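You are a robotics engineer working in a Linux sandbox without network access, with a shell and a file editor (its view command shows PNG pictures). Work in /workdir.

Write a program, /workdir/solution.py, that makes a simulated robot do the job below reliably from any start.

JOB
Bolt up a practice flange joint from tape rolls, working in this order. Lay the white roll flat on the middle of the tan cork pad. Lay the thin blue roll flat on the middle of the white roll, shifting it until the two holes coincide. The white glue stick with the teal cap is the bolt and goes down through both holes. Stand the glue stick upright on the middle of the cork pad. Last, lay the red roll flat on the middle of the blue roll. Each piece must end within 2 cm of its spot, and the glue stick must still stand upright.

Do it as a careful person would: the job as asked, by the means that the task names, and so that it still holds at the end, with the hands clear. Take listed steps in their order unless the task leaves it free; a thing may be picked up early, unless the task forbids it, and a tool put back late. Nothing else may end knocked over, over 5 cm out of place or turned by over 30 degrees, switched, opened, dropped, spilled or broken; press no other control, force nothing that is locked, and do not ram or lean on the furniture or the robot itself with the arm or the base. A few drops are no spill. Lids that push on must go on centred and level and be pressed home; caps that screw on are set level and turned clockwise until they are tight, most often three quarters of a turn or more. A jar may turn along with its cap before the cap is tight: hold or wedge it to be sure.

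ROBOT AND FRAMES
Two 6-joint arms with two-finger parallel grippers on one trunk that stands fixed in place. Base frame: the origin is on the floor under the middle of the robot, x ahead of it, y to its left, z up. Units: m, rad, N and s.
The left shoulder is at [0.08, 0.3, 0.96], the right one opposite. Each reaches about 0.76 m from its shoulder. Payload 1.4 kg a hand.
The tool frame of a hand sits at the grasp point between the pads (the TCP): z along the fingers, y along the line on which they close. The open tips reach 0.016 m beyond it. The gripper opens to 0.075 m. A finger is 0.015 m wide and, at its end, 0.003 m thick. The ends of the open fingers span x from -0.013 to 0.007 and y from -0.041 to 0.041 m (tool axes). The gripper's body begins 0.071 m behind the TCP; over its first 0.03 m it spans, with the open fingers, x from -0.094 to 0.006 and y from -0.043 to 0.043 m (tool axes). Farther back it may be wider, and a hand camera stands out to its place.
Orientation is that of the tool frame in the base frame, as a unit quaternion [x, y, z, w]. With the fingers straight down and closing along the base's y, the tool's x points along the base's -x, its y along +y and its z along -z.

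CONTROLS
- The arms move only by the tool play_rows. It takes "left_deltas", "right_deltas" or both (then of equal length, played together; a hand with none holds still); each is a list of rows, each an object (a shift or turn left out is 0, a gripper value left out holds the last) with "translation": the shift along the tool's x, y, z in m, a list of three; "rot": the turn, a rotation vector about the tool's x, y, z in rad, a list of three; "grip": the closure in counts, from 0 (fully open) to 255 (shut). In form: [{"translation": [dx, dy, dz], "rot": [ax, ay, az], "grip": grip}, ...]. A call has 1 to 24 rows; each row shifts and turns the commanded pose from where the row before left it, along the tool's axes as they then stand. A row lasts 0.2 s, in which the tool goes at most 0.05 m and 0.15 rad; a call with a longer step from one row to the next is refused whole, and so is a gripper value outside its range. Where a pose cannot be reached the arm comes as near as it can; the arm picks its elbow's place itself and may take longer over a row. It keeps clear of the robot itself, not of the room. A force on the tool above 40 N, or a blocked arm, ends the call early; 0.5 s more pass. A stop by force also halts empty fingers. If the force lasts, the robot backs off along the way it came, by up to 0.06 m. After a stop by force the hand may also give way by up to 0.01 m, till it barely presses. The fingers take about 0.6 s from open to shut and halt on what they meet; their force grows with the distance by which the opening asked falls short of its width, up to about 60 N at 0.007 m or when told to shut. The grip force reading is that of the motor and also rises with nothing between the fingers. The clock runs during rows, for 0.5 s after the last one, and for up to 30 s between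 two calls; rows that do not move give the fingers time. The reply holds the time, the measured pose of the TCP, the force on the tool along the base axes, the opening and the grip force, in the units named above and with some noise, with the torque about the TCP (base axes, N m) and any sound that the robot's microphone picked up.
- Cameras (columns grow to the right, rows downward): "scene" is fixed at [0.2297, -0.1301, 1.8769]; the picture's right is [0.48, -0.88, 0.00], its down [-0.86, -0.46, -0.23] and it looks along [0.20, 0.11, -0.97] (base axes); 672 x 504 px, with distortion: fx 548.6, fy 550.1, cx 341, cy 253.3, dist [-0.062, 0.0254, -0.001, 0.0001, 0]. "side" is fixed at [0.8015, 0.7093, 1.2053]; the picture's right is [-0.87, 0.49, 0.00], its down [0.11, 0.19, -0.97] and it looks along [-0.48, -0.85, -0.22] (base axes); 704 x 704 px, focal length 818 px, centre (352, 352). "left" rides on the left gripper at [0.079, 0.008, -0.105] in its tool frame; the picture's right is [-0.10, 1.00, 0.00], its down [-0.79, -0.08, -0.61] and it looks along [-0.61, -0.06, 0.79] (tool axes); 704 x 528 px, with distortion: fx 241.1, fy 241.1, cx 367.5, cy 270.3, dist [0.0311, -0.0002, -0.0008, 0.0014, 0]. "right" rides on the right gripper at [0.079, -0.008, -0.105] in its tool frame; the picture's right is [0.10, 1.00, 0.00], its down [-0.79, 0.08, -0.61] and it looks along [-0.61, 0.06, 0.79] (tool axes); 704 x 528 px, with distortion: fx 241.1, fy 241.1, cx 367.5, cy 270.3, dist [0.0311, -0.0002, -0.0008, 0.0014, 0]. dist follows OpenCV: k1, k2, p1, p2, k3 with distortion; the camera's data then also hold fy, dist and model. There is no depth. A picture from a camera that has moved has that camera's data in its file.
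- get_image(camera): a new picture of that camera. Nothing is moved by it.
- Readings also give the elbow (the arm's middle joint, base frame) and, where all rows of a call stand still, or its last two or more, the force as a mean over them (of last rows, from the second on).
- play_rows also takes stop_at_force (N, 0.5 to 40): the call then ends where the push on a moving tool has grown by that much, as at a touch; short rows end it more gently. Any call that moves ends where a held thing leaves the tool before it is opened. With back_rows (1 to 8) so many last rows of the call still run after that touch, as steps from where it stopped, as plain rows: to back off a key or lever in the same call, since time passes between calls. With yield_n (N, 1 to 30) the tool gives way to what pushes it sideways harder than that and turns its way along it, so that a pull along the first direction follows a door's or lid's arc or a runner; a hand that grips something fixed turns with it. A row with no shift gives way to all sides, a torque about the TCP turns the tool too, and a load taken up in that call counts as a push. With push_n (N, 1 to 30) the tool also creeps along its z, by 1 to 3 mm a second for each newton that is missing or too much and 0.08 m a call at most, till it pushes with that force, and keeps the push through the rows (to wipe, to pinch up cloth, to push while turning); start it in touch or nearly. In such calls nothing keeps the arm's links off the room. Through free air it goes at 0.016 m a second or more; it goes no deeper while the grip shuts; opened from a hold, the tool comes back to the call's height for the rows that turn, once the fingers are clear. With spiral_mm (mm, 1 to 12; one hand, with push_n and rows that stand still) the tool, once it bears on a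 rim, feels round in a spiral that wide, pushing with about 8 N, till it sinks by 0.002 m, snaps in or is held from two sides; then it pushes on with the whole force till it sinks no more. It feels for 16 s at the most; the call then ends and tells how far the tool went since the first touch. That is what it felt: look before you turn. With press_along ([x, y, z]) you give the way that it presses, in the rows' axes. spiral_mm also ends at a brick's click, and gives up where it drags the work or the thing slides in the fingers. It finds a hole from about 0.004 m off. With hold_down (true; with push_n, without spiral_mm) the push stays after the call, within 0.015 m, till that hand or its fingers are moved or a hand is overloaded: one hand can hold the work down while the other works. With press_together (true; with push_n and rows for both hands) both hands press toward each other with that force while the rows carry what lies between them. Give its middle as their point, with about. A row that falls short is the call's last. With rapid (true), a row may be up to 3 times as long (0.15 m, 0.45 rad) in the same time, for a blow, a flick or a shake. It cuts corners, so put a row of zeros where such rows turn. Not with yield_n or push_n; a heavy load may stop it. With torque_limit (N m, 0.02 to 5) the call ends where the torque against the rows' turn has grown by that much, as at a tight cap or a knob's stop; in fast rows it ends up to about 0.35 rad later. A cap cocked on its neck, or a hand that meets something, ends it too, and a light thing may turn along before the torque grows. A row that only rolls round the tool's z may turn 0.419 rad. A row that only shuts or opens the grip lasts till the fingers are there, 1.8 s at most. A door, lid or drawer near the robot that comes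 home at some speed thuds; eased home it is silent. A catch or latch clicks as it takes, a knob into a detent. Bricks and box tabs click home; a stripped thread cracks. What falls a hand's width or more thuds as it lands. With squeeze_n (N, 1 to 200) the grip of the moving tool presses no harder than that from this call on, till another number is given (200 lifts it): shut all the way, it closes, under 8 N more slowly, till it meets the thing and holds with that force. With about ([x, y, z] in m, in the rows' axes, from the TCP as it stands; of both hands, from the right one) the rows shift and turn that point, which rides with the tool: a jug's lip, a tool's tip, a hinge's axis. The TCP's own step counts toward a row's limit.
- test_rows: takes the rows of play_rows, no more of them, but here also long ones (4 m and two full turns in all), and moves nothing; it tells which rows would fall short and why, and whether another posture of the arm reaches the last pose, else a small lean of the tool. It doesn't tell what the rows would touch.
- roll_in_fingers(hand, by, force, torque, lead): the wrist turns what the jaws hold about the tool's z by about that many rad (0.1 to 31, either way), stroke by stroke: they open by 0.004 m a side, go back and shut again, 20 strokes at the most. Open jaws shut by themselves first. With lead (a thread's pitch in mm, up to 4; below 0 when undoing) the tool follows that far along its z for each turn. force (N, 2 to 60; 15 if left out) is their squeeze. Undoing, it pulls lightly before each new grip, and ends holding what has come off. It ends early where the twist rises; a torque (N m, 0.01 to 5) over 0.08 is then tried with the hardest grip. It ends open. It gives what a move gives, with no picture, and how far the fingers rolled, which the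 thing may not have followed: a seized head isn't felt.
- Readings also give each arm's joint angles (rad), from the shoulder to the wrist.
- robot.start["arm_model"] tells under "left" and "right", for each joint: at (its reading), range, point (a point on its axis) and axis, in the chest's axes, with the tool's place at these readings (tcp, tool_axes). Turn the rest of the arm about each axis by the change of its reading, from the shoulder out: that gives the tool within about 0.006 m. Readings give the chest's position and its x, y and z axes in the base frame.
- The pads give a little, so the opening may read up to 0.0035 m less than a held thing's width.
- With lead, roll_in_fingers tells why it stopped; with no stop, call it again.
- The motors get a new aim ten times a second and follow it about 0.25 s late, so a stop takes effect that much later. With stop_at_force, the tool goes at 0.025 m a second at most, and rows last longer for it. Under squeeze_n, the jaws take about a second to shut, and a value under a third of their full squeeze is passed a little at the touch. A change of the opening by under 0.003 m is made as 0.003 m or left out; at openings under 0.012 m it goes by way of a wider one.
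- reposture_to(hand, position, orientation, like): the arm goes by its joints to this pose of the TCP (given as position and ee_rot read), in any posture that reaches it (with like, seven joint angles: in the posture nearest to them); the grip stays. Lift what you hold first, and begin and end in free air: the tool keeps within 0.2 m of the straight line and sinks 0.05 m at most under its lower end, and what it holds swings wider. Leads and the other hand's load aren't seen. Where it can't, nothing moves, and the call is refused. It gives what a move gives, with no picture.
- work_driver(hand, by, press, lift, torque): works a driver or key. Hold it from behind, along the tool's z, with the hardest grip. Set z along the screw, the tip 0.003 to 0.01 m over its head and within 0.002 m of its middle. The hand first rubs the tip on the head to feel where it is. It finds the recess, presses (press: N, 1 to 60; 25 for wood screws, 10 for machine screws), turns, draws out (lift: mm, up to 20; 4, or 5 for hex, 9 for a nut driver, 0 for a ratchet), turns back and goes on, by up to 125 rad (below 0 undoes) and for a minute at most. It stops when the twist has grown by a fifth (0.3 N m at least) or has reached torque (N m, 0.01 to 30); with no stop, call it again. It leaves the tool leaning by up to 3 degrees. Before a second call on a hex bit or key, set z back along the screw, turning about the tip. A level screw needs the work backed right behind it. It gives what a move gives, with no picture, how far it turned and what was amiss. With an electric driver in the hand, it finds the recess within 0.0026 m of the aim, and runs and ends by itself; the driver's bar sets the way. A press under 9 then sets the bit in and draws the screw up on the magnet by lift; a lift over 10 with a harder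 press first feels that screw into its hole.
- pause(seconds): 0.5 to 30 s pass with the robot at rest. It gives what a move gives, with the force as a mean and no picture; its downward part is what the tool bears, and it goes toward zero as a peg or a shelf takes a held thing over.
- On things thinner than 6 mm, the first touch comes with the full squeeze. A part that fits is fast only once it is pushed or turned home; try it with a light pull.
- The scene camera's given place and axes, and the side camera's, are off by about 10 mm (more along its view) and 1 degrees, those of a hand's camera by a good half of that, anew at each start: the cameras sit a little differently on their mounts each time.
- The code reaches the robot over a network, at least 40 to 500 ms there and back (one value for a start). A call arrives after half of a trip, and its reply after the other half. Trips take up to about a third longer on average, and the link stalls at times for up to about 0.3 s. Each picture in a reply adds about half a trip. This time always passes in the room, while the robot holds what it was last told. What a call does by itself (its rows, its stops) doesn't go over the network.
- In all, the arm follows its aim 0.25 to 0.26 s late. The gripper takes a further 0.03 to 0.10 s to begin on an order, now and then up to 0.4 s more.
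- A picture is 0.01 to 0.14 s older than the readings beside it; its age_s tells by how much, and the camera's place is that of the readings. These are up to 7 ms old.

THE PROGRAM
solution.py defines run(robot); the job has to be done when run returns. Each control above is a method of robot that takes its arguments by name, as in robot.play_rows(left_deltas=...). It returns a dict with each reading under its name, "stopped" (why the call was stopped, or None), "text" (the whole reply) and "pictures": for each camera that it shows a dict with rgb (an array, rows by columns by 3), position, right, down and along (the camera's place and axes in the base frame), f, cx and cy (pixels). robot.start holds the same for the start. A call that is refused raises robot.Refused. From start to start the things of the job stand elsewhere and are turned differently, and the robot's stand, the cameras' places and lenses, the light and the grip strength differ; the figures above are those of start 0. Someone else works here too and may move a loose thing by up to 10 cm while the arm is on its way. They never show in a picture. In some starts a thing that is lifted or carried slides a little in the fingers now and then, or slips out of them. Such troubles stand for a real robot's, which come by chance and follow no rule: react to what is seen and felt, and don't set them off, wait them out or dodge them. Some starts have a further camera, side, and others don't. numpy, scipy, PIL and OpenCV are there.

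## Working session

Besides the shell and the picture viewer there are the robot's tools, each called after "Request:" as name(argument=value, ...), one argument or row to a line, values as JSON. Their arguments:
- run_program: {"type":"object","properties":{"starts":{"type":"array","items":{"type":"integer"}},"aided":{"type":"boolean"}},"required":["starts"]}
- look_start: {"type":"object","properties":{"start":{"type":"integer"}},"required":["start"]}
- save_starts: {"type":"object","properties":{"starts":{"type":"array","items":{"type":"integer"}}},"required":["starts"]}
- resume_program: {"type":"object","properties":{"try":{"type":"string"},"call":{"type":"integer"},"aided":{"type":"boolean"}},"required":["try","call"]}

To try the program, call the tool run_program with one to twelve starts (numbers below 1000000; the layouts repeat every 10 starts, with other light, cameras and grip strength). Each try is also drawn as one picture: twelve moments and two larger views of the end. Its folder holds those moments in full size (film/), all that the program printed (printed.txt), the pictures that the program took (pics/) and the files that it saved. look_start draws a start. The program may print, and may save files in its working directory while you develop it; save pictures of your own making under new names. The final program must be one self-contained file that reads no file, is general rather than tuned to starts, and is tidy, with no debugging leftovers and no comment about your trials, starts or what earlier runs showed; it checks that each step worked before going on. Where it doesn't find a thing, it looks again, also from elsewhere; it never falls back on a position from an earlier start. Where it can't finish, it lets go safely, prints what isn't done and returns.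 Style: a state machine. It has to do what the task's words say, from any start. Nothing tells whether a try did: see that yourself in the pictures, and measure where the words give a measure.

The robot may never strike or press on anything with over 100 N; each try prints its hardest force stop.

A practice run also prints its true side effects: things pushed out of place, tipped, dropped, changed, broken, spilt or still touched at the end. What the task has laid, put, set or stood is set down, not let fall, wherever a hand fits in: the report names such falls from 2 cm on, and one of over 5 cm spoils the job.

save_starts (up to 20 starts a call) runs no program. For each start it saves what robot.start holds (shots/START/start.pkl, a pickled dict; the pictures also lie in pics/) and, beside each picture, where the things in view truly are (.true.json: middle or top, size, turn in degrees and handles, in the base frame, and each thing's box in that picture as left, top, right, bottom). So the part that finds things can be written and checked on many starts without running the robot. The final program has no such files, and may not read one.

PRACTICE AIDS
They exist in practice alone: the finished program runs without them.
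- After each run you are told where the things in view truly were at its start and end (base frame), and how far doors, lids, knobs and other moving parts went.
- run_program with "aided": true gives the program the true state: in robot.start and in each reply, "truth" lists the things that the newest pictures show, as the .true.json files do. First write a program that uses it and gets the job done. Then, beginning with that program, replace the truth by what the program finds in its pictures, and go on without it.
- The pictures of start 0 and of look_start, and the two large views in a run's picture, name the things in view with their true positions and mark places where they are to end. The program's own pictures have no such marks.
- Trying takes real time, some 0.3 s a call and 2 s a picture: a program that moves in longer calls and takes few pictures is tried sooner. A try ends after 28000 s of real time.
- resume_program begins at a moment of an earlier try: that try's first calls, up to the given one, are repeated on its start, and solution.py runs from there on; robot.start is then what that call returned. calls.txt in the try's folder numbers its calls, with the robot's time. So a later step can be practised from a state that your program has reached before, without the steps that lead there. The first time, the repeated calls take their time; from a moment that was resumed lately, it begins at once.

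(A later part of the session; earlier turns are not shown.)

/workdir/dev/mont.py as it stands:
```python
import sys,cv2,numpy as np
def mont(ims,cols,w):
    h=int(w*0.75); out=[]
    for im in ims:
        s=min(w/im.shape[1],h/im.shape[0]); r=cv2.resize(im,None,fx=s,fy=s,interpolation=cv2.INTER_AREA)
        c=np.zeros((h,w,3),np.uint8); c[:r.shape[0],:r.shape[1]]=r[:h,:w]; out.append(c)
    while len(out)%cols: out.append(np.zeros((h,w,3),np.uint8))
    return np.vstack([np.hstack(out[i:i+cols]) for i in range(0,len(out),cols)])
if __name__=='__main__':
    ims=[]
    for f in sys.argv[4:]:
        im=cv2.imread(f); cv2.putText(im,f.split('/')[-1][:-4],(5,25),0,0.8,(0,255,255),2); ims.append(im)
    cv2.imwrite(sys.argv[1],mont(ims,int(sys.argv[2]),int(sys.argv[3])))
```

View /workdir/m.png

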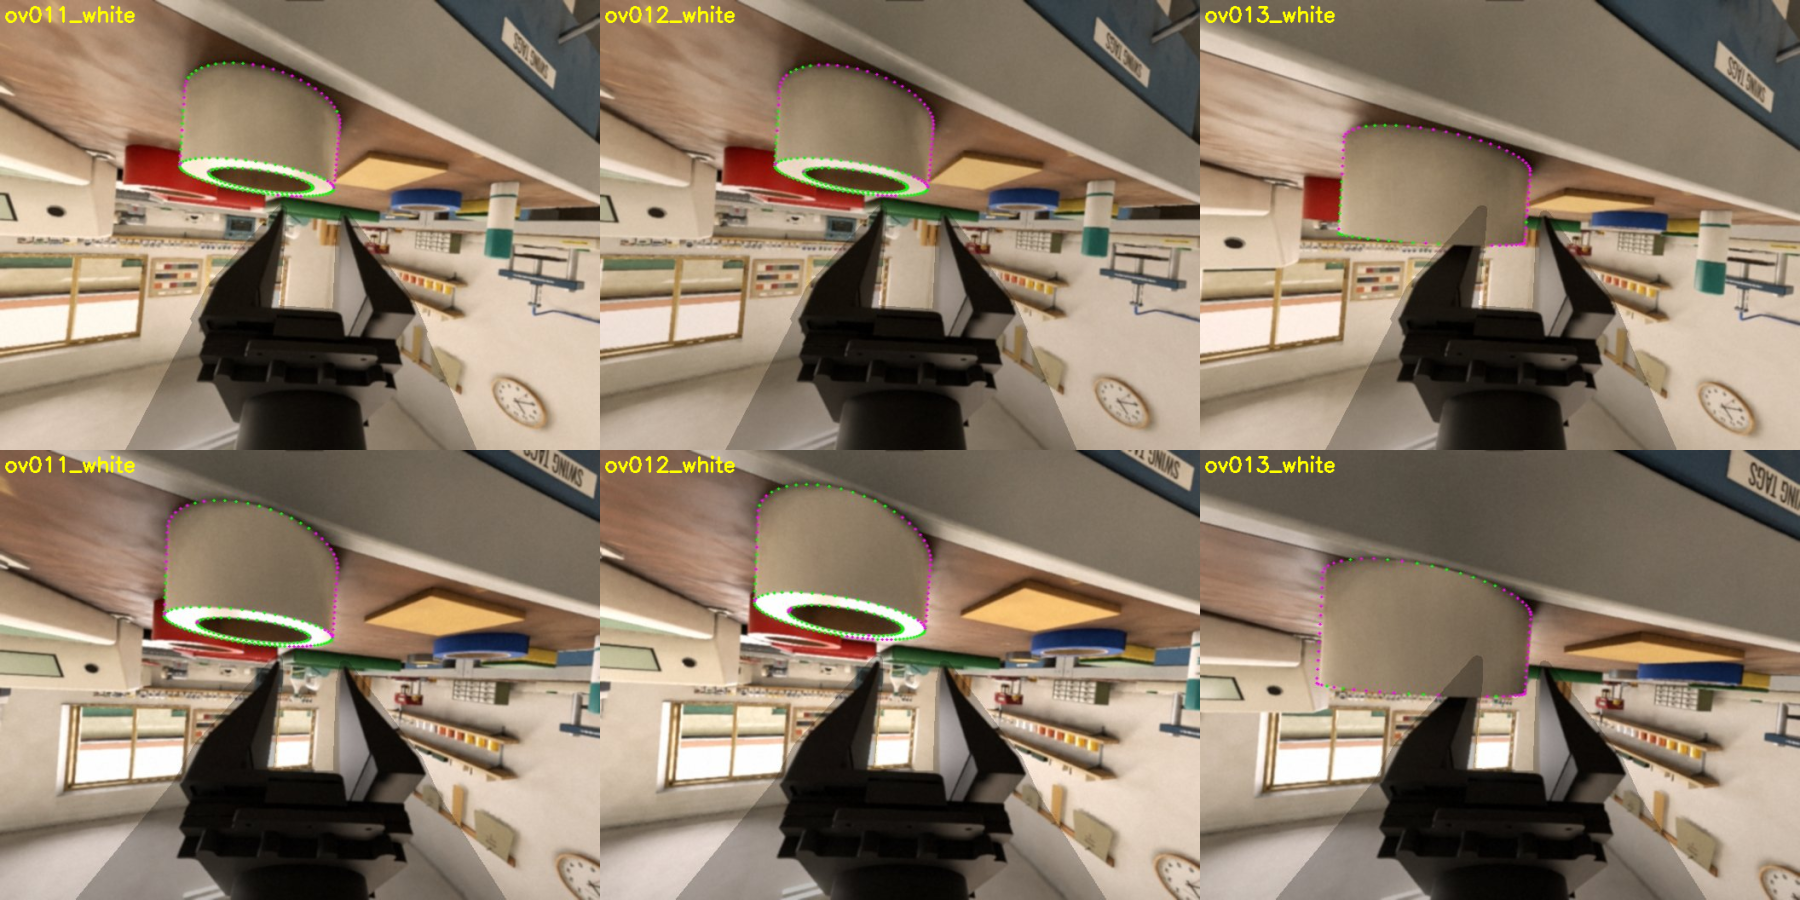

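```bash
cd /workdir; for s in 2 3 8; do echo == $s; grep -v "move " runs/007_start$s/dbg.txt | awk '/Trouble: the blue/{c++} c<2' | tail -48; done
```

```text
== 2
    ov20 white share 0.81 seen 0.62 d [0 0 0] tilt [ 0.1 -0.1 -0. ]
      touch 1 calls at [4 1 1] hold [ 11 -43  13] lean 1.1
Set the white roll down.
    offsets [([-27, 28, 12], [0.7, -5.2, 0.3])] cpu 1
[46] survey
    ov21 map {'red': [758, -157, 924], 'stick': [500, 256, 948], 'blue': [529, 125, 912], 'pad': [551, -33, 904], 'white': [556, -35, 932]} miss {'white': 5.2}
[48] pick blue left cost 1.83 tilt 53 off -2 roll -0 slack 150 goal [556 -35 968]
    ov22 blue share 0.69 seen 0.69 d [ 7 -3 -3] tilt [-1.1  0.4  0. ]
    ov23 blue share 0.70 seen 0.70 d [2 2 0] tilt [-0.4  0.1  0. ]
    ov24 blue share 0.95 seen 0.93 d [1 0 0] tilt [-0.  -0.3  0. ]
    ov25 blue share 0.88 seen 0.68 d [0 3 0] tilt [-0.2 -0.3  0. ]
Took the blue roll with the left hand.
    offsets [([-19, 25, -1], [1.2, -0.5, -2.9])] cpu 2
[66] survey
    ov26 map {'red': [758, -157, 924], 'stick': [500, 256, 948], 'pad': [551, -33, 904], 'white': [556, -35, 932]} miss {'white': 5.3}
[67] place blue left cost 0.66 tilt 52 off -16 roll -0 slack 38 goal [556 -35 968]
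    ov27 blue share 0.89 seen 0.69 d [ 0  0 -1] tilt [0.3 0.4 0. ]
    ov28 white share 0.71 seen 0.47 d [1 1 1] tilt [0.  0.3 0. ]
    ov29 blue share 0.94 seen 0.73 d [-1  0  0] tilt [-0.5 -0.3 -0. ]
    ov30 white NOT SEEN
      touch 1 calls at [ 2 -1  1] hold [ 5 46  7] lean 1.0
Set the blue roll down.
    offsets [([-20, 24, -3], [1.2, -0.7, -2.9])] cpu 2
[79] survey
    ov31 map {'red': [758, -157, 924], 'stick': [500, 256, 948], 'pad': [551, -33, 904], 'white': [556, -35, 932], 'blue': [558, -35, 968]} miss {'white': 5.3, 'blue': 2.6}
[81] pick stick left cost 2.03 tilt 65 off -2 roll 0 slack 177 goal [551 -33 956]
    ov32 stick share 0.86 seen 0.77 d [-2  0 -1] tilt [-0.1 -0.3 -0. ]
    ov33 stick share 0.86 seen 0.77 d [0 0 0] tilt [-0.  -0.1 -0. ]
    ov34 stick share 0.85 seen 0.85 d [ 2  0 -1] tilt [0.1 0.9 0. ]
    ov35 stick share 0.78 seen 0.63 d [0 1 0] tilt [ 1.1  1.1 -0. ]
Took the glue stick with the left hand.
    offsets [([-18, 24, -2], [1.2, -0.8, -2.8])] cpu 1
[92] survey
    ov36 map {'red': [758, -157, 924], 'pad': [551, -33, 904], 'white': [556, -35, 932], 'blue': [558, -35, 968]} miss {'white': 5.3, 'blue': 2.6}
[93] place stick left cost 0.94 tilt 67 off -5 roll -1 slack 77 goal [551 -33 956]
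    ov37 stick share 0.77 seen 0.63 d [0 1 0] tilt [-0.3  0.1 -0. ]
    ov38 blue NOT SEEN
Trouble: the blue roll is not where it was.
[96] recover
[98] survey
    ov39 map {'red': [758, -157, 924], 'pad': [551, -33, 904], 'white': [556, -35, 932]} miss {'white': 5.3}
[99] search
Looking again for the blue roll.
[100] survey
    ov40 map {'red': [758, -157, 924], 'pad': [551, -33, 904], 'white': [556, -35, 932], 'blue': [558, -35, 968]} miss {'white': 5.3, 'blue': 2.6}
[101] place stick left cost 0.98 tilt 67 off -5 roll -0 slack 76 goal [551 -33 956]
    ov41 stick share 0.80 seen 0.65 d [0 0 0] tilt [-0.2  0.  -0. ]
    ov42 blue NOT SEEN
== 3
[74] survey
    ov29 map {'red': [847, -288, 924], 'stick': [572, 35, 948], 'blue': [585, 118, 912], 'pad': [676, -94, 904], 'white': [678, -95, 932]} miss {'white': 2.6}
[76] pick blue right cost 1.96 tilt 53 off 7 roll -0 slack 41 goal [678 -95 968]
    ov30 blue share 0.77 seen 0.77 d [-2 -5  2] tilt [-1.3  0.9 -0. ]
    ov31 blue share 0.80 seen 0.80 d [ 1 -2  0] tilt [-0.2  0.1 -0. ]
    ov32 blue share 0.95 seen 0.91 d [2 0 0] tilt [-0.3  0.   0. ]
    ov33 blue share 0.98 seen 0.80 d [6 4 1] tilt [ 0.8 -0.9  0. ]
Took the blue roll with the right hand.
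    offsets [([29, 19, 7], [-1.1, -4.8, 2.5])] cpu 1
[87] survey
    ov34 map {'red': [847, -288, 924], 'stick': [571, 34, 948], 'pad': [676, -94, 904], 'white': [678, -95, 932]} miss {'white': 2.7}
[88] place blue right cost 0.58 tilt 53 off 13 roll 0 slack 35 goal [678 -95 968]
    ov35 blue share 0.89 seen 0.68 d [ 0  0 -1] tilt [ 1.5 -2.2 -0. ]
    ov36 white share 0.72 seen 0.41 d [ 1  3 -1] tilt [ 0.7 -0.1  0. ]
    ov37 blue share 0.85 seen 0.65 d [0 0 0] tilt [-0.   0.1 -0. ]
    ov38 white share 0.60 seen 0.34 d [-1  3  0] tilt [-0.1 -0.3 -0. ]
    ov39 blue share 0.87 seen 0.67 d [0 0 0] tilt [ 0.1 -0.1 -0. ]
    ov40 white share 0.63 seen 0.34 d [-1  2  1] tilt [ 0.1 -0.2  0. ]
    ov41 blue share 0.82 seen 0.63 d [0 0 0] tilt [ 0.1  0.  -0. ]
    ov42 white NOT SEEN
      touch 1 calls at [2 1 0] hold [  8 -46  14] lean 0.6
Set the blue roll down.
    offsets [([29, 15, 8], [-1.6, -4.5, 2.8])] cpu 4
[105] survey
    ov43 map {'red': [847, -288, 924], 'stick': [572, 35, 948], 'pad': [676, -94, 904], 'white': [678, -95, 932], 'blue': [680, -91, 968]} miss {'white': 2.7, 'blue': 3.7}
[107] pick stick right cost 2.16 tilt 65 off 2 roll 0 slack 108 goal [676 -94 956]
    ov44 stick share 0.93 seen 0.67 d [0 0 0] tilt [ 0.5  0.6 -0. ]
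    ov45 stick share 0.86 seen 0.78 d [ 2 -2 -1] tilt [-0.4 -0.1  0. ]
    ov46 stick share 0.77 seen 0.77 d [1 0 0] tilt [ 0.2  0.3 -0. ]
    ov47 stick share 0.89 seen 0.72 d [1 0 0] tilt [0.4 1.1 0. ]
Took the glue stick with the right hand.
    offsets [([27, 16, 9], [-1.8, -4.9, 3.0])] cpu 1
[119] survey
    ov48 map {'red': [847, -288, 924], 'pad': [676, -94, 904], 'white': [678, -95, 932], 'blue': [680, -91, 968]} miss {'white': 2.7, 'blue': 3.7}
[120] place stick right cost 1.66 tilt 66 off 6 roll -1 slack 69 goal [676 -94 956]
    ov49 stick share 0.75 seen 0.59 d [0 1 0] tilt [-0.3  0.9 -0. ]
    ov50 blue NOT SEEN
Trouble: the blue roll is not where it was.
[122] recover
[124] survey
    ov51 map {'red': [847, -288, 924], 'pad': [676, -94, 904], 'white': [678, -95, 932]} miss {'white': 2.7}
[125] search
Looking again for the blue roll.
[126] survey
    ov52 map {'red': [847, -288, 924], 'pad': [676, -94, 904], 'white': [678, -95, 932], 'blue': [680, -91, 968]} miss {'white': 2.7, 'blue': 3.7}
[127] place stick right cost 1.54 tilt 67 off 6 roll -1 slack 74 goal [676 -94 956]
    ov53 stick share 0.76 seen 0.61 d [0 0 0] tilt [ 0.1 -0.2  0. ]
    ov54 blue NOT SEEN
== 8
      touch 1 calls at [ 2 -1  0] hold [  7 -47  14] lean 0.8
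Set the blue roll down.
    offsets [([1, 2, 8], [-1.7, -2.2, 1.3])] cpu 1
[76] survey
    ov31 map {'red': [706, -158, 924], 'stick': [674, 177, 948], 'pad': [548, -53, 904], 'white': [550, -52, 932], 'blue': [551, -53, 968]} miss {'white': 2.6, 'blue': 1.2}
[78] pick stick left cost 1.89 tilt 65 off 2 roll 0 slack 67 goal [548 -53 956]
    ov32 stick share 0.77 seen 0.69 d [-3 -3 -3] tilt [0.2 1.  0. ]
    ov33 stick share 0.80 seen 0.80 d [-1  3 -1] tilt [0.1 0.5 0. ]
    ov34 stick share 0.88 seen 0.88 d [-1  2  1] tilt [0.3 0.8 0. ]
    ov35 stick share 0.80 seen 0.64 d [0 1 0] tilt [-0.6  1.6  0. ]
Took the glue stick with the left hand.
    offsets [([3, 3, 11], [-1.9, -3.3, 1.5])] cpu 1
[91] survey
    ov36 map {'red': [706, -158, 924], 'pad': [548, -53, 904], 'white': [550, -52, 932], 'blue': [551, -53, 968]} miss {'white': 2.6, 'blue': 1.3}
[92] place stick left cost 1.42 tilt 67 off 2 roll 1 slack 89 goal [548 -53 956]
    ov37 stick share 0.74 seen 0.59 d [0 0 0] tilt [ 0.  -0.6  0. ]
    ov38 blue share 0.83 seen 0.41 d [ 8 -1  1] tilt [ 0.6 -1.1 -0. ]
    ov39 stick share 0.79 seen 0.62 d [0 0 0] tilt [-0.3  0.3  0. ]
    ov40 blue share 0.87 seen 0.46 d [2 0 0] tilt [ 0.2 -0.2 -0. ]
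    ov41 blue share 0.98 seen 0.88 d [1 2 0] tilt [-0.1 -0.3 -0. ]
      touch 1 calls at [1 0 1] hold [36 -1 15] lean 0.8
Set the glue stick down.
    offsets [([-2, 4, 10], [-2.4, -2.2, 1.7])] cpu 1
[106] survey
    ov42 map {'red': [706, -158, 924], 'pad': [548, -53, 904], 'white': [550, -52, 932], 'blue': [551, -53, 968], 'stick': [549, -58, 956]} miss {'white': 2.6, 'blue': 1.3, 'stick': 4.4}
[108] pick red right cost 1.32 tilt 59 off 15 roll 0 slack 42 goal [ 551  -53 1005]
    ov43 red share 0.95 seen 0.95 d [3 5 1] tilt [-0.2 -1.1 -0. ]
    ov44 red share 0.95 seen 0.95 d [ 1 -2  1] tilt [-0.1 -0.1 -0. ]
    ov45 red share 0.89 seen 0.83 d [0 2 1] tilt [-0.2  0.1 -0. ]
    ov46 red share 0.91 seen 0.74 d [-4  1  0] tilt [0.3 0.5 0. ]
Took the red roll with the right hand.
    offsets [([2, 5, 1], [1.7, 1.2, -2.6])] cpu 1
[127] survey
    ov47 map {'pad': [548, -53, 904], 'white': [550, -52, 932], 'blue': [551, -53, 968], 'stick': [549, -57, 956]} miss {'white': 2.6, 'blue': 1.5, 'stick': 4.1}
[128] place red right cost 0.41 tilt 59 off -11 roll -1 slack 96 goal [ 551  -53 1005]
    ov48 red share 0.84 seen 0.68 d [ 0  1 -1] tilt [1.  0.3 0. ]
    ov49 blue NOT SEEN
Trouble: the blue roll is not where it was.
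[130] recover
[132] survey
    ov50 map {'pad': [548, -53, 904], 'white': [550, -52, 932], 'stick': [549, -57, 956]} miss {'white': 2.6, 'stick': 4.1}
[133] search
Looking again for the blue roll.
[134] survey
    ov51 map {'pad': [548, -53, 904], 'white': [550, -52, 932], 'stick': [549, -57, 956], 'blue': [551, -53, 968]} miss {'white': 2.6, 'blue': 1.5, 'stick': 4.2}
[135] place red right cost 0.39 tilt 59 off -12 roll -2 slack 95 goal [ 551  -53 1005]
    ov52 red share 0.80 seen 0.65 d [0 0 0] tilt [ 0.2 -0.   0. ]
    ov53 blue NOT SEEN
```

```bash
cd /workdir; python dev/mont.py m.png 3 640 runs/007_start2/ov028_white.jpg runs/007_start2/ov030_white.jpg runs/007_start2/ov038_blue.jpg runs/007_start3/ov038_white.jpg runs/007_start3/ov042_white.jpg runs/007_start3/ov050_blue.jpg runs/007_start8/ov038_blue.jpg runs/007_start8/ov041_blue.jpg runs/007_start8/ov049_blue.jpg
```

```text
(no output)
```

View /workdir/m.png

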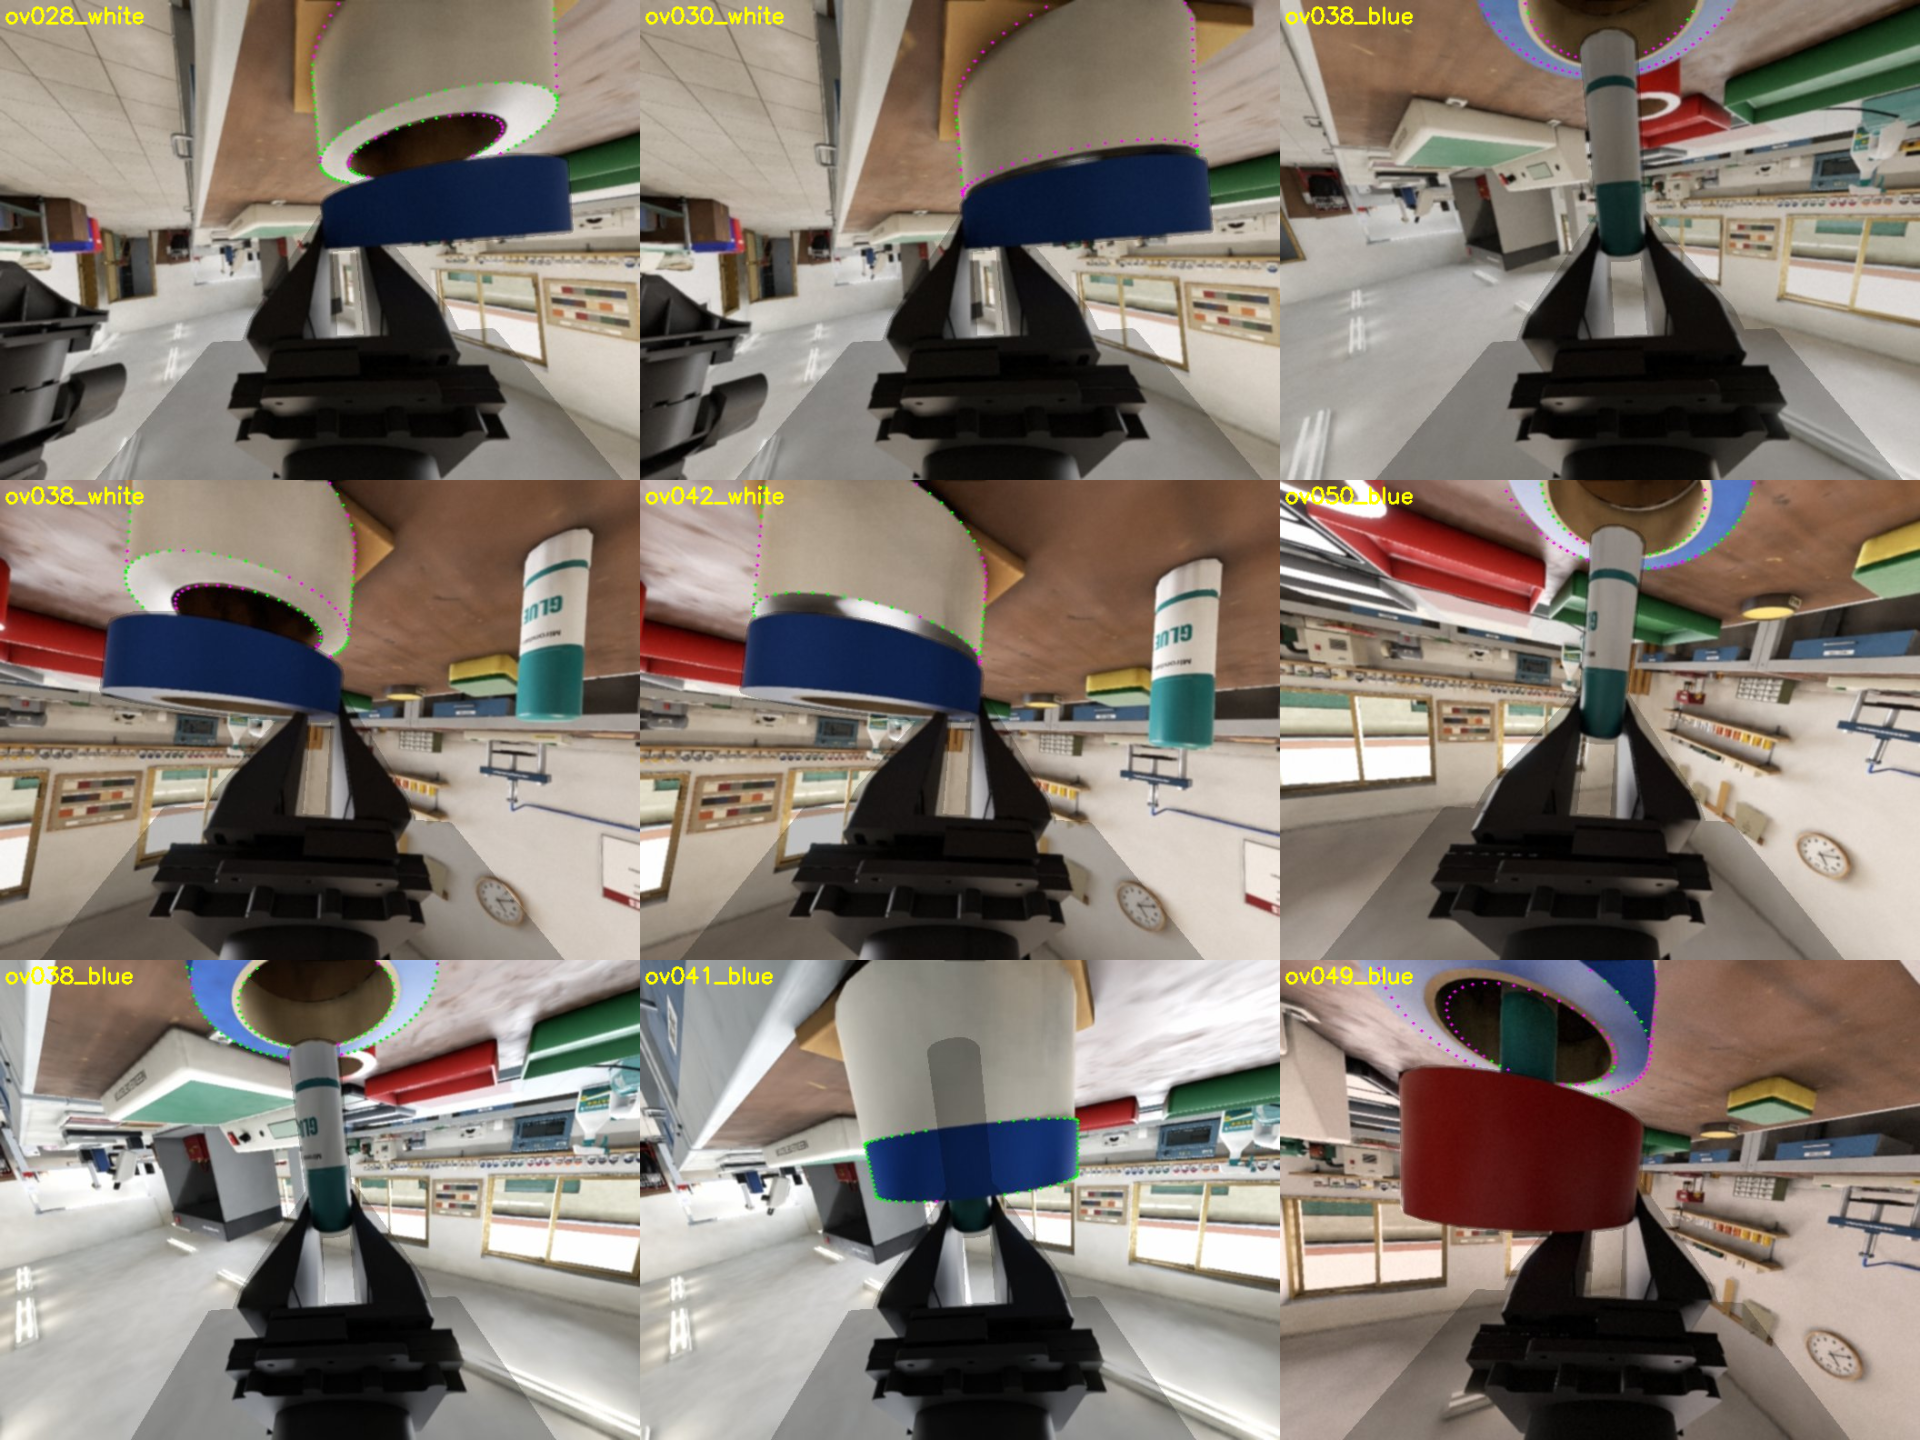

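```bash
cd /workdir; echo == 5; grep -v "move " runs/007_start5/dbg.txt | tail -n +18 | cut -c1-200 | head -130
```

```text
== 5
[20] pick white right cost 0.06 tilt 44 off 2 roll 0 slack 119 goal [514  36 932]
    ov11 white share 0.86 seen 0.86 d [ 6  0 -1] tilt [ 0.1 -0.5 -0. ]
    ov12 white share 0.82 seen 0.82 d [ 1  0 -1] tilt [-0.1  0.1 -0. ]
    ov13 white share 0.86 seen 0.74 d [ 1 -3  0] tilt [ 0.1 -0.1  0. ]
    ov14 white share 0.92 seen 0.68 d [1 1 0] tilt [-0.1 -0.1 -0. ]
Took the white roll with the right hand.
    offsets [([-14, 1, -8], [-1.8, 2.4, -0.9])] cpu 1
[33] survey
    ov15 map {'red': [750, -135, 924], 'stick': [548, 324, 948], 'blue': [581, 211, 912], 'pad': [514, 36, 904]} miss {}
[34] place white right cost 0.00 tilt 44 off -7 roll -0 slack 66 goal [514  36 932]
    ov16 white share 0.94 seen 0.69 d [0 0 0] tilt [-0.2 -0.  -0. ]
    ov17 pad share 0.95 seen 0.48 d [-7  5  2] tilt [ 0.5  0.2 -0. ]
    ov18 white share 0.93 seen 0.68 d [0 0 0] tilt [ 0. -0. -0.]
    ov19 pad share 0.95 seen 0.49 d [-2  2  1] tilt [ 0.1  0.2 -0. ]
    ov20 white share 0.87 seen 0.64 d [0 0 0] tilt [-0. -0. -0.]
      touch 2 calls at [ 2  1 -1] hold [10 44 14] lean 0.9
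Set the white roll down.
    offsets [([-8, -3, -9], [-2.3, 1.9, -0.9])] cpu 1
[48] survey
    ov21 map {'red': [750, -135, 924], 'stick': [548, 324, 948], 'blue': [581, 211, 912], 'pad': [514, 36, 904], 'white': [514, 39, 932]} miss {'white': 3.0}
[50] pick blue left cost 0.85 tilt 38 off 0 roll -0 slack 64 goal [514  39 968]
    ov22 blue share 0.57 seen 0.57 d [6 7 0] tilt [-0.5  0.3  0. ]
    ov23 blue share 0.60 seen 0.60 d [1 3 0] tilt [-0.5  0.1  0. ]
    ov24 blue NOT SEEN
Trouble: the blue roll is not where it was.
[58] recover
[60] survey
    ov25 map {'red': [750, -135, 924], 'stick': [548, 324, 948], 'pad': [514, 36, 904], 'white': [514, 39, 932], 'blue': [581, 211, 912]} miss {'white': 3.0}
[62] pick blue left cost 0.85 tilt 38 off -1 roll -0 slack 60 goal [514  39 968]
    ov26 blue share 0.61 seen 0.61 d [ 0 -1  0] tilt [-0.2 -0.1  0. ]
    ov27 blue share 0.59 seen 0.59 d [0 0 0] tilt [ 0.1 -0.  -0. ]
    ov28 blue share 0.57 seen 0.51 d [2 0 2] tilt [ 0.1 -0.  -0. ]
    ov29 blue NOT SEEN
Took the blue roll with the left hand.
    offsets [([-13, -2, 10], [3.2, -4.0, -1.8])] cpu 3
[75] survey
    ov30 map {'red': [750, -135, 924], 'stick': [548, 324, 948], 'pad': [514, 36, 904], 'white': [514, 39, 932]} miss {'white': 3.0}
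[76] place blue left cost 0.31 tilt 38 off -6 roll -0 slack 54 goal [514  39 968]
    ov31 blue NOT SEEN
    ov32 white NOT SEEN
Trouble: the white roll is not where it was.
[78] recover
[80] survey
    ov33 map {'red': [750, -135, 924], 'stick': [548, 324, 948], 'pad': [514, 36, 904]} miss {}
[81] search
Looking again for the white roll.
[82] survey
    ov34 map {'red': [750, -135, 924], 'stick': [548, 324, 948], 'pad': [514, 36, 904], 'white': [514, 39, 932]} miss {'white': 3.0}
[83] place blue left cost 0.31 tilt 38 off -6 roll -0 slack 54 goal [514  39 968]
    ov35 blue NOT SEEN
    ov36 white NOT SEEN
Trouble: the white roll is not where it was.
[85] recover
[87] survey
    ov37 map {'red': [750, -135, 924], 'stick': [548, 324, 948], 'pad': [514, 36, 904]} miss {}
[88] search
Looking again for the white roll.
[89] survey
    ov38 map {'red': [750, -135, 924], 'stick': [548, 324, 948], 'pad': [514, 36, 904], 'white': [514, 39, 932]} miss {'white': 3.0}
[90] place blue left cost 0.31 tilt 38 off -6 roll -0 slack 54 goal [514  39 968]
    ov39 blue NOT SEEN
    ov40 white share 0.78 seen 0.42 d [-1  5  0] tilt [1.5 1.7 0. ]
    ov41 blue NOT SEEN
    ov42 white share 0.71 seen 0.37 d [1 3 0] tilt [0.1 0.4 0. ]
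    ov43 blue NOT SEEN
    ov44 white share 0.67 seen 0.35 d [0 2 0] tilt [-0.   0.1  0. ]
    ov45 blue NOT SEEN
    ov46 white NOT SEEN
      touch 1 calls at [ 2 -1  2] hold [ 7 45 10] lean 1.4
Set the blue roll down.
    offsets [([-15, -6, 9], [1.8, -5.8, -1.8])] cpu 4
[102] survey
    ov47 map {'red': [750, -135, 924], 'stick': [548, 324, 948], 'pad': [514, 36, 904], 'white': [514, 39, 932], 'blue': [521, 38, 968]} miss {'white': 3.0, 'blue': 6.3}
[104] pick stick left cost 1.25 tilt 55 off 2 roll 0 slack 121 goal [514  36 956]
    ov48 stick share 0.74 seen 0.74 d [  5 -12  -2] tilt [-2.1 -1.4  0. ]
    ov49 stick share 0.86 seen 0.86 d [ 0 -1  0] tilt [-0.5 -0.8  0. ]
    ov50 stick share 0.73 seen 0.73 d [ 1  1 -1] tilt [-0.3  1.   0. ]
    ov51 stick share 0.73 seen 0.58 d [0 1 0] tilt [ 0.1  1.3 -0. ]
Took the glue stick with the left hand.
    offsets [([-18, 1, 12], [3.9, -4.8, -1.9])] cpu 2
[120] survey
    ov52 map {'red': [750, -135, 924], 'pad': [514, 36, 904], 'white': [514, 39, 932], 'blue': [520, 38, 968]} miss {'white': 3.0, 'blue': 6.3}
[121] place stick left cost 1.40 tilt 56 off -6 roll -0 slack 110 goal [514  36 956]
    !! call 122 stopped in row 15 (left hand): the held thing left the tool; the commanded pose is now the measured one []
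Trouble: the left arm stopped: stopped in row 15 (left hand): the held thing left the tool; the commanded pose is now the measured one.
[122] recover
The glue stick has slipped out of the fingers.
[124] survey
    ov53 map {'red': [750, -135, 924], 'pad': [514, 36, 904], 'white': [514, 39, 932], 'blue': [521, 37, 968]} miss {'white': 3.0, 'blue': 6.9}
[126] search
Looking again for the glue stick.
[126] survey
    ov54 map {'red': [750, -135, 924], 'pad': [514, 36, 904], 'white': [514, 39, 932], 'blue': [521, 37, 968]} miss {'white': 3.0, 'blue': 6.9}
[127] search
Looking again for the glue stick.
[133] survey
    ov55 map {'red': [750, -135, 924], 'pad': [514, 36, 904], 'white': [514, 39, 932], 'blue': [521, 37, 968]} miss {'white': 3.0, 'blue': 6.9}
[134] search
Looking again for the glue stick.
[140] survey
    ov56 map {'red': [750, -135, 924], 'pad': [514, 36, 904], 'white': [514, 39, 932], 'blue': [521, 37, 968]} miss {'white': 3.0, 'blue': 6.9}
[141] search
Looking again for the glue stick.
[147] survey
    ov57 map {'red': [750, -135, 924], 'pad': [514, 36, 904], 'white': [514, 39, 932], 'blue': [521, 37, 968]} miss {'white': 3.0, 'blue': 6.9}
[148] search
Looking again for the glue stick.
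[154] survey
    ov58 map {'red': [750, -135, 924], 'pad': [514, 36, 904], 'white': [514, 39, 932], 'blue': [521, 37, 968]} miss {'white': 3.0, 'blue': 6.9}
[155] search
Looking again for the glue stick.
[155] give_up
Not in place: glue stick, red roll.
 cpu 48 calls 155
```

```bash
cd /workdir; echo == 7; grep -v "move " runs/007_start7/dbg.txt | awk '/place stick/{f=1} f' | head -30; echo == 9; awk '/pick white/{f=1} f' runs/007_start9/dbg.txt | head -90 | cut -c1-200
```

```text
== 7
[92] place stick left cost 1.45 tilt 61 off 10 roll 2 slack 90 goal [554 -38 956]
    ov37 stick share 0.83 seen 0.68 d [-1  1 -3] tilt [ 1.  -1.1  0. ]
    ov38 blue share 0.91 seen 0.57 d [ -5 -10   2] tilt [-2.1 -0.   0. ]
    ov39 stick share 0.80 seen 0.64 d [-1  0  0] tilt [-0.2 -0.9 -0. ]
    ov40 blue share 0.92 seen 0.57 d [-1 -2  0] tilt [-0.5  0.   0. ]
    ov41 blue share 0.98 seen 0.90 d [1 1 1] tilt [-0.4 -0.4  0. ]
      touch 1 calls at [ 3 -2  1] hold [37  0 17] lean 1.6
Set the glue stick down.
    offsets [([-1, -11, -25], [3.9, 4.3, -0.5])] cpu 1
[103] survey
    ov42 map {'red': [794, -126, 924], 'pad': [554, -38, 904], 'white': [555, -35, 932], 'blue': [558, -35, 968], 'stick': [561, -42, 956]} miss {'white': 3.3, 'blue': 3.1, 'stick': 7.8}
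[105] pick stick right cost 2.63 tilt 60 off 11 roll 0 slack 88 goal [554 -38 956]
    ov43 stick NOT SEEN
Trouble: the glue stick is not where it was.
[108] recover
[110] survey
    ov44 map {'red': [794, -126, 924], 'pad': [554, -38, 904], 'white': [555, -35, 932], 'blue': [558, -35, 968], 'stick': [561, -42, 956]} miss {'white': 3.3, 'blue': 3.1, 'stick': 7.7}
[112] pick stick right cost 2.63 tilt 60 off 6 roll 0 slack 90 goal [554 -38 956]
    ov45 stick NOT SEEN
Trouble: the glue stick is not where it was.
[115] recover
[117] survey
    ov46 map {'red': [794, -126, 924], 'pad': [554, -38, 904], 'white': [555, -35, 932], 'blue': [558, -35, 968], 'stick': [561, -42, 956]} miss {'white': 3.3, 'blue': 3.1, 'stick': 7.7}
[119] pick stick right cost 2.63 tilt 60 off 11 roll 0 slack 88 goal [554 -38 956]
    ov47 stick NOT SEEN
Trouble: the glue stick is not where it was.
[122] recover
[124] survey
    ov48 map {'red': [794, -126, 924], 'pad': [554, -38, 904], 'white': [555, -35, 932], 'blue': [558, -35, 968], 'stick': [561, -42, 956]} miss {'white': 3.3, 'blue': 3.1, 'stick': 7.8}
[126] pick stick right cost 2.63 tilt 60 off 11 roll 0 slack 88 goal [554 -38 956]
== 9
[20] pick white right cost 0.37 tilt 53 off 2 roll -0 slack 134 goal [617 -44 932]
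    ov11 white share 0.89 seen 0.89 d [6 0 0] tilt [-0.4  0.2 -0. ]
      move 1 calls err [ 0  0 -1] [ 0.3  0.  -0.1] w 0.0439 droop [ 4  3 -3 -1 -4 -2]
    ov12 white share 0.88 seen 0.88 d [1 0 0] tilt [ 0.   0.1 -0. ]
      move 4 calls err [3 0 3] [-0.  -0.6 -0.2] w 0.0439 droop [-1 -1  3  1  5 -1]
    ov13 white share 0.79 seen 0.76 d [ 1 -2  0] tilt [-0. -0.  0.]
      move 2 calls err [ 0 -2  0] [-0.1  0.  -0.1] w 0.0439 droop [ 1  1  1 -5  0  4]
      move 3 calls err [-1  0  2] [-0.1  0.2  0.1] w 0.0203 droop [  1  -5  -1 -25   1   4]
    ov14 white share 0.80 seen 0.66 d [ 2 -5 -2] tilt [-1.8 -2.4  0. ]
Took the white roll with the right hand.
    offsets [([-6, -19, 2], [1.5, -0.2, -1.9])] cpu 1
[37] survey
    ov15 map {'red': [811, -194, 924], 'stick': [576, 200, 948], 'blue': [630, 86, 912], 'pad': [617, -44, 904]} miss {}
[38] place white right cost 0.72 tilt 51 off -16 roll 2 slack 39 goal [617 -44 932]
    ov16 white share 0.80 seen 0.66 d [ 1  0 -1] tilt [-0.7 -0.2  0. ]
    ov17 pad share 0.66 seen 0.41 d [24  0 -5] tilt [ 3.  5. -0.]
Trouble: the right hand is held up.
[42] recover
      move 1 calls err [-13  -7 -22] [-0.5  1.3 -0. ] w 0.0202 droop [  3  15 -67  19  -6   1]
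[44] survey
    ov18 map {'red': [811, -194, 924], 'stick': [576, 200, 948], 'blue': [630, 86, 912], 'pad': [617, -44, 904]} miss {}
[45] place white right cost 1.75 tilt 51 off -15 roll 3 slack 29 goal [617 -44 932]
    ov19 white share 0.87 seen 0.71 d [0 0 0] tilt [-0.  -0.3  0. ]
    ov20 pad NOT SEEN
Trouble: the cork pad is not where it was.
[47] recover
      move 1 calls err [0 0 0] [0. 0. 0.] w 0.0202 droop [  1 -17 -13 -20   4   0]
[49] survey
    ov21 map {'red': [811, -194, 924], 'stick': [576, 200, 948], 'blue': [630, 86, 912]} miss {}
[50] search
Looking again for the cork pad.
[51] survey
    ov22 map {'red': [811, -194, 924], 'stick': [576, 200, 948], 'blue': [630, 86, 912], 'pad': [617, -44, 904]} miss {}
[52] place white right cost 1.90 tilt 51 off -15 roll 3 slack 28 goal [617 -44 932]
    ov23 white share 0.71 seen 0.60 d [ 0  0 -1] tilt [-0.3 -0.1 -0. ]
    ov24 pad share 1.00 seen 0.41 d [-6 -3  5] tilt [ 1.2 -0.2  0. ]
      move 3 calls err [1 0 2] [ 0.2 -0.6  0. ] w 0.02 droop [  0  -8 -17 -12   0   4]
    ov25 white share 0.74 seen 0.62 d [0 0 0] tilt [ 0.  -0.3 -0. ]
    ov26 pad share 0.95 seen 0.42 d [-2  0  0] tilt [0.6 0.  0. ]
      move 4 calls err [-2 -1 -1] [-0.2  0.6  0.4] w 0.02 droop [  1  -7 -21 -13   1   4]
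    ov27 white share 0.80 seen 0.67 d [0 0 0] tilt [-0.2 -0.2  0. ]
      move 2 calls err [ 0  1 -1] [ 0.2  0.  -0.4] w 0.0198 droop [ -1  -8 -14 -14   4  -1]
      touch 1 calls at [3 1 3] hold [16 42 14] lean 0.9
      move 1 calls err [3 2 7] [ 0.5 -1.3 -0. ] w 0.0398 droop [-1 -6 -2 -4  5 -2]
Set the white roll down.
    offsets [([-14, -15, 3], [0.1, -0.8, -1.8])] cpu 1
[68] survey
    ov28 map {'red': [811, -194, 924], 'stick': [576, 200, 948], 'blue': [630, 86, 912], 'pad': [617, -44, 904], 'white': [626, -44, 932]} miss {'white': 9.0}
[70] pick white right cost 0.79 tilt 59 off -11 roll -0 slack 56 goal [617 -44 932]
    ov29 white share 0.92 seen 0.92 d [-7  3  1] tilt [-1.1 -0.7  0. ]
      move 2 calls err [0 0 3] [ 0.  -0.4 -0.1] w 0.0437 droop [  0  -2 -12   9   3   0]
    ov30 white share 0.92 seen 0.92 d [-1  0  1] tilt [-0.2 -0.1  0. ]
      move 4 calls err [ 0 -1 -1] [ 0.   0.2 -0. ] w 0.0437 droop [  0   1 -12   7   2  -1]
    ov31 white share 0.88 seen 0.81 d [ 1 -2  1] tilt [-0.   0.1 -0. ]
      move 2 calls err [ 0  0 -1] [-0.5  0.6  0.1] w 0.0191 droop [  1 -19  -2 -35   0   7]
    ov32 white share 0.74 seen 0.60 d [ 1 -2 -1] tilt [-3.6 -6.4  0.2]
Took the white roll with the right hand.
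    offsets [([-8, -18, 0], [1.3, -0.1, -2.7])] cpu 1
[85] survey
    ov33 map {'red': [811, -194, 924], 'stick': [576, 200, 948], 'blue': [630, 86, 912], 'pad': [617, -44, 904]} miss {}
[86] place white right cost 0.19 tilt 54 off -14 roll 5 slack 50 goal [617 -44 932]
    ov34 white share 0.73 seen 0.59 d [0 0 0] tilt [-0.  -0.2 -0. ]
    ov35 pad share 0.95 seen 0.54 d [ 0  1 -1] tilt [ 0.2  0.3 -0. ]
      move 1 calls err [1 2 0] [0.2 0.1 0.1] w 0.0191 droop [ -1  -4 -20 -14   2   2]
    ov36 white share 0.81 seen 0.65 d [0 0 0] tilt [ 0.1 -0.1 -0. ]
      move 1 calls err [1 1 0] [ 0.  -0.   0.2] w 0.0189 droop [ -2  -8 -14 -15  -1   3]
      touch 1 calls at [3 0 2] hold [18 41 10] lean 0.8
      move 1 calls err [3 0 5] [ 0.2 -1.2 -0.2] w 0.0389 droop [ -2  -4 -14   1   5   5]
Set the white roll down.
    offsets [([-8, -18, 1], [1.1, -0.3, -2.6])] cpu 1
[94] survey
    ov37 map {'red': [811, -194, 924], 'stick': [576, 200, 948], 'blue': [630, 86, 912], 'pad': [617, -44, 904], 'white': [621, -43, 932]} miss {'white': 4.0}
Trouble: no way to bring the blue roll to its place.
[96] recover
[96] survey
    ov38 map {'red': [811, -194, 924], 'stick': [576, 200, 948], 'blue': [630, 86, 912], 'pad': [617, -44, 904], 'white': [621, -43, 932]} miss {'white': 4.0}
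Trouble: no way to bring the blue roll to its place.
[97] recover
[97] survey
    ov39 map {'red': [811, -194, 924], 'stick': [576, 200, 948], 'blue': [630, 86, 912], 'pad': [617, -44, 904], 'white': [621, -43, 932]} miss {'white': 4.0}
Trouble: no way to bring the blue roll to its place.
[98] recover
[98] survey
    ov40 map {'red': [811, -194, 924], 'stick': [576, 200, 948], 'blue': [630, 86, 912], 'pad': [617, -44, 904], 'white': [621, -43, 932]} miss {'white': 4.0}
Trouble: no way to bring the blue roll to its place.
[99] recover
[99] survey
    ov41 map {'red': [811, -194, 924], 'stick': [576, 200, 948], 'blue': [630, 86, 912], 'pad': [617, -44, 904], 'white': [621, -43, 932]} miss {'white': 4.0}
Trouble: no way to bring the blue roll to its place.
[100] recover
```

```bash
cd /workdir; python dev/mont.py m.png 3 640 runs/007_start5/ov022_blue.jpg runs/007_start5/ov029_blue.jpg runs/007_start5/ov032_white.jpg runs/007_start5/ov052_scene.jpg runs/007_start7/ov043_stick.jpg runs/007_start7/ov042_scene.jpg runs/007_start9/ov017_pad.jpg runs/007_start9/ov020_pad.jpg runs/007_start9/ov037_scene.jpg
```

```text
(no output)
```

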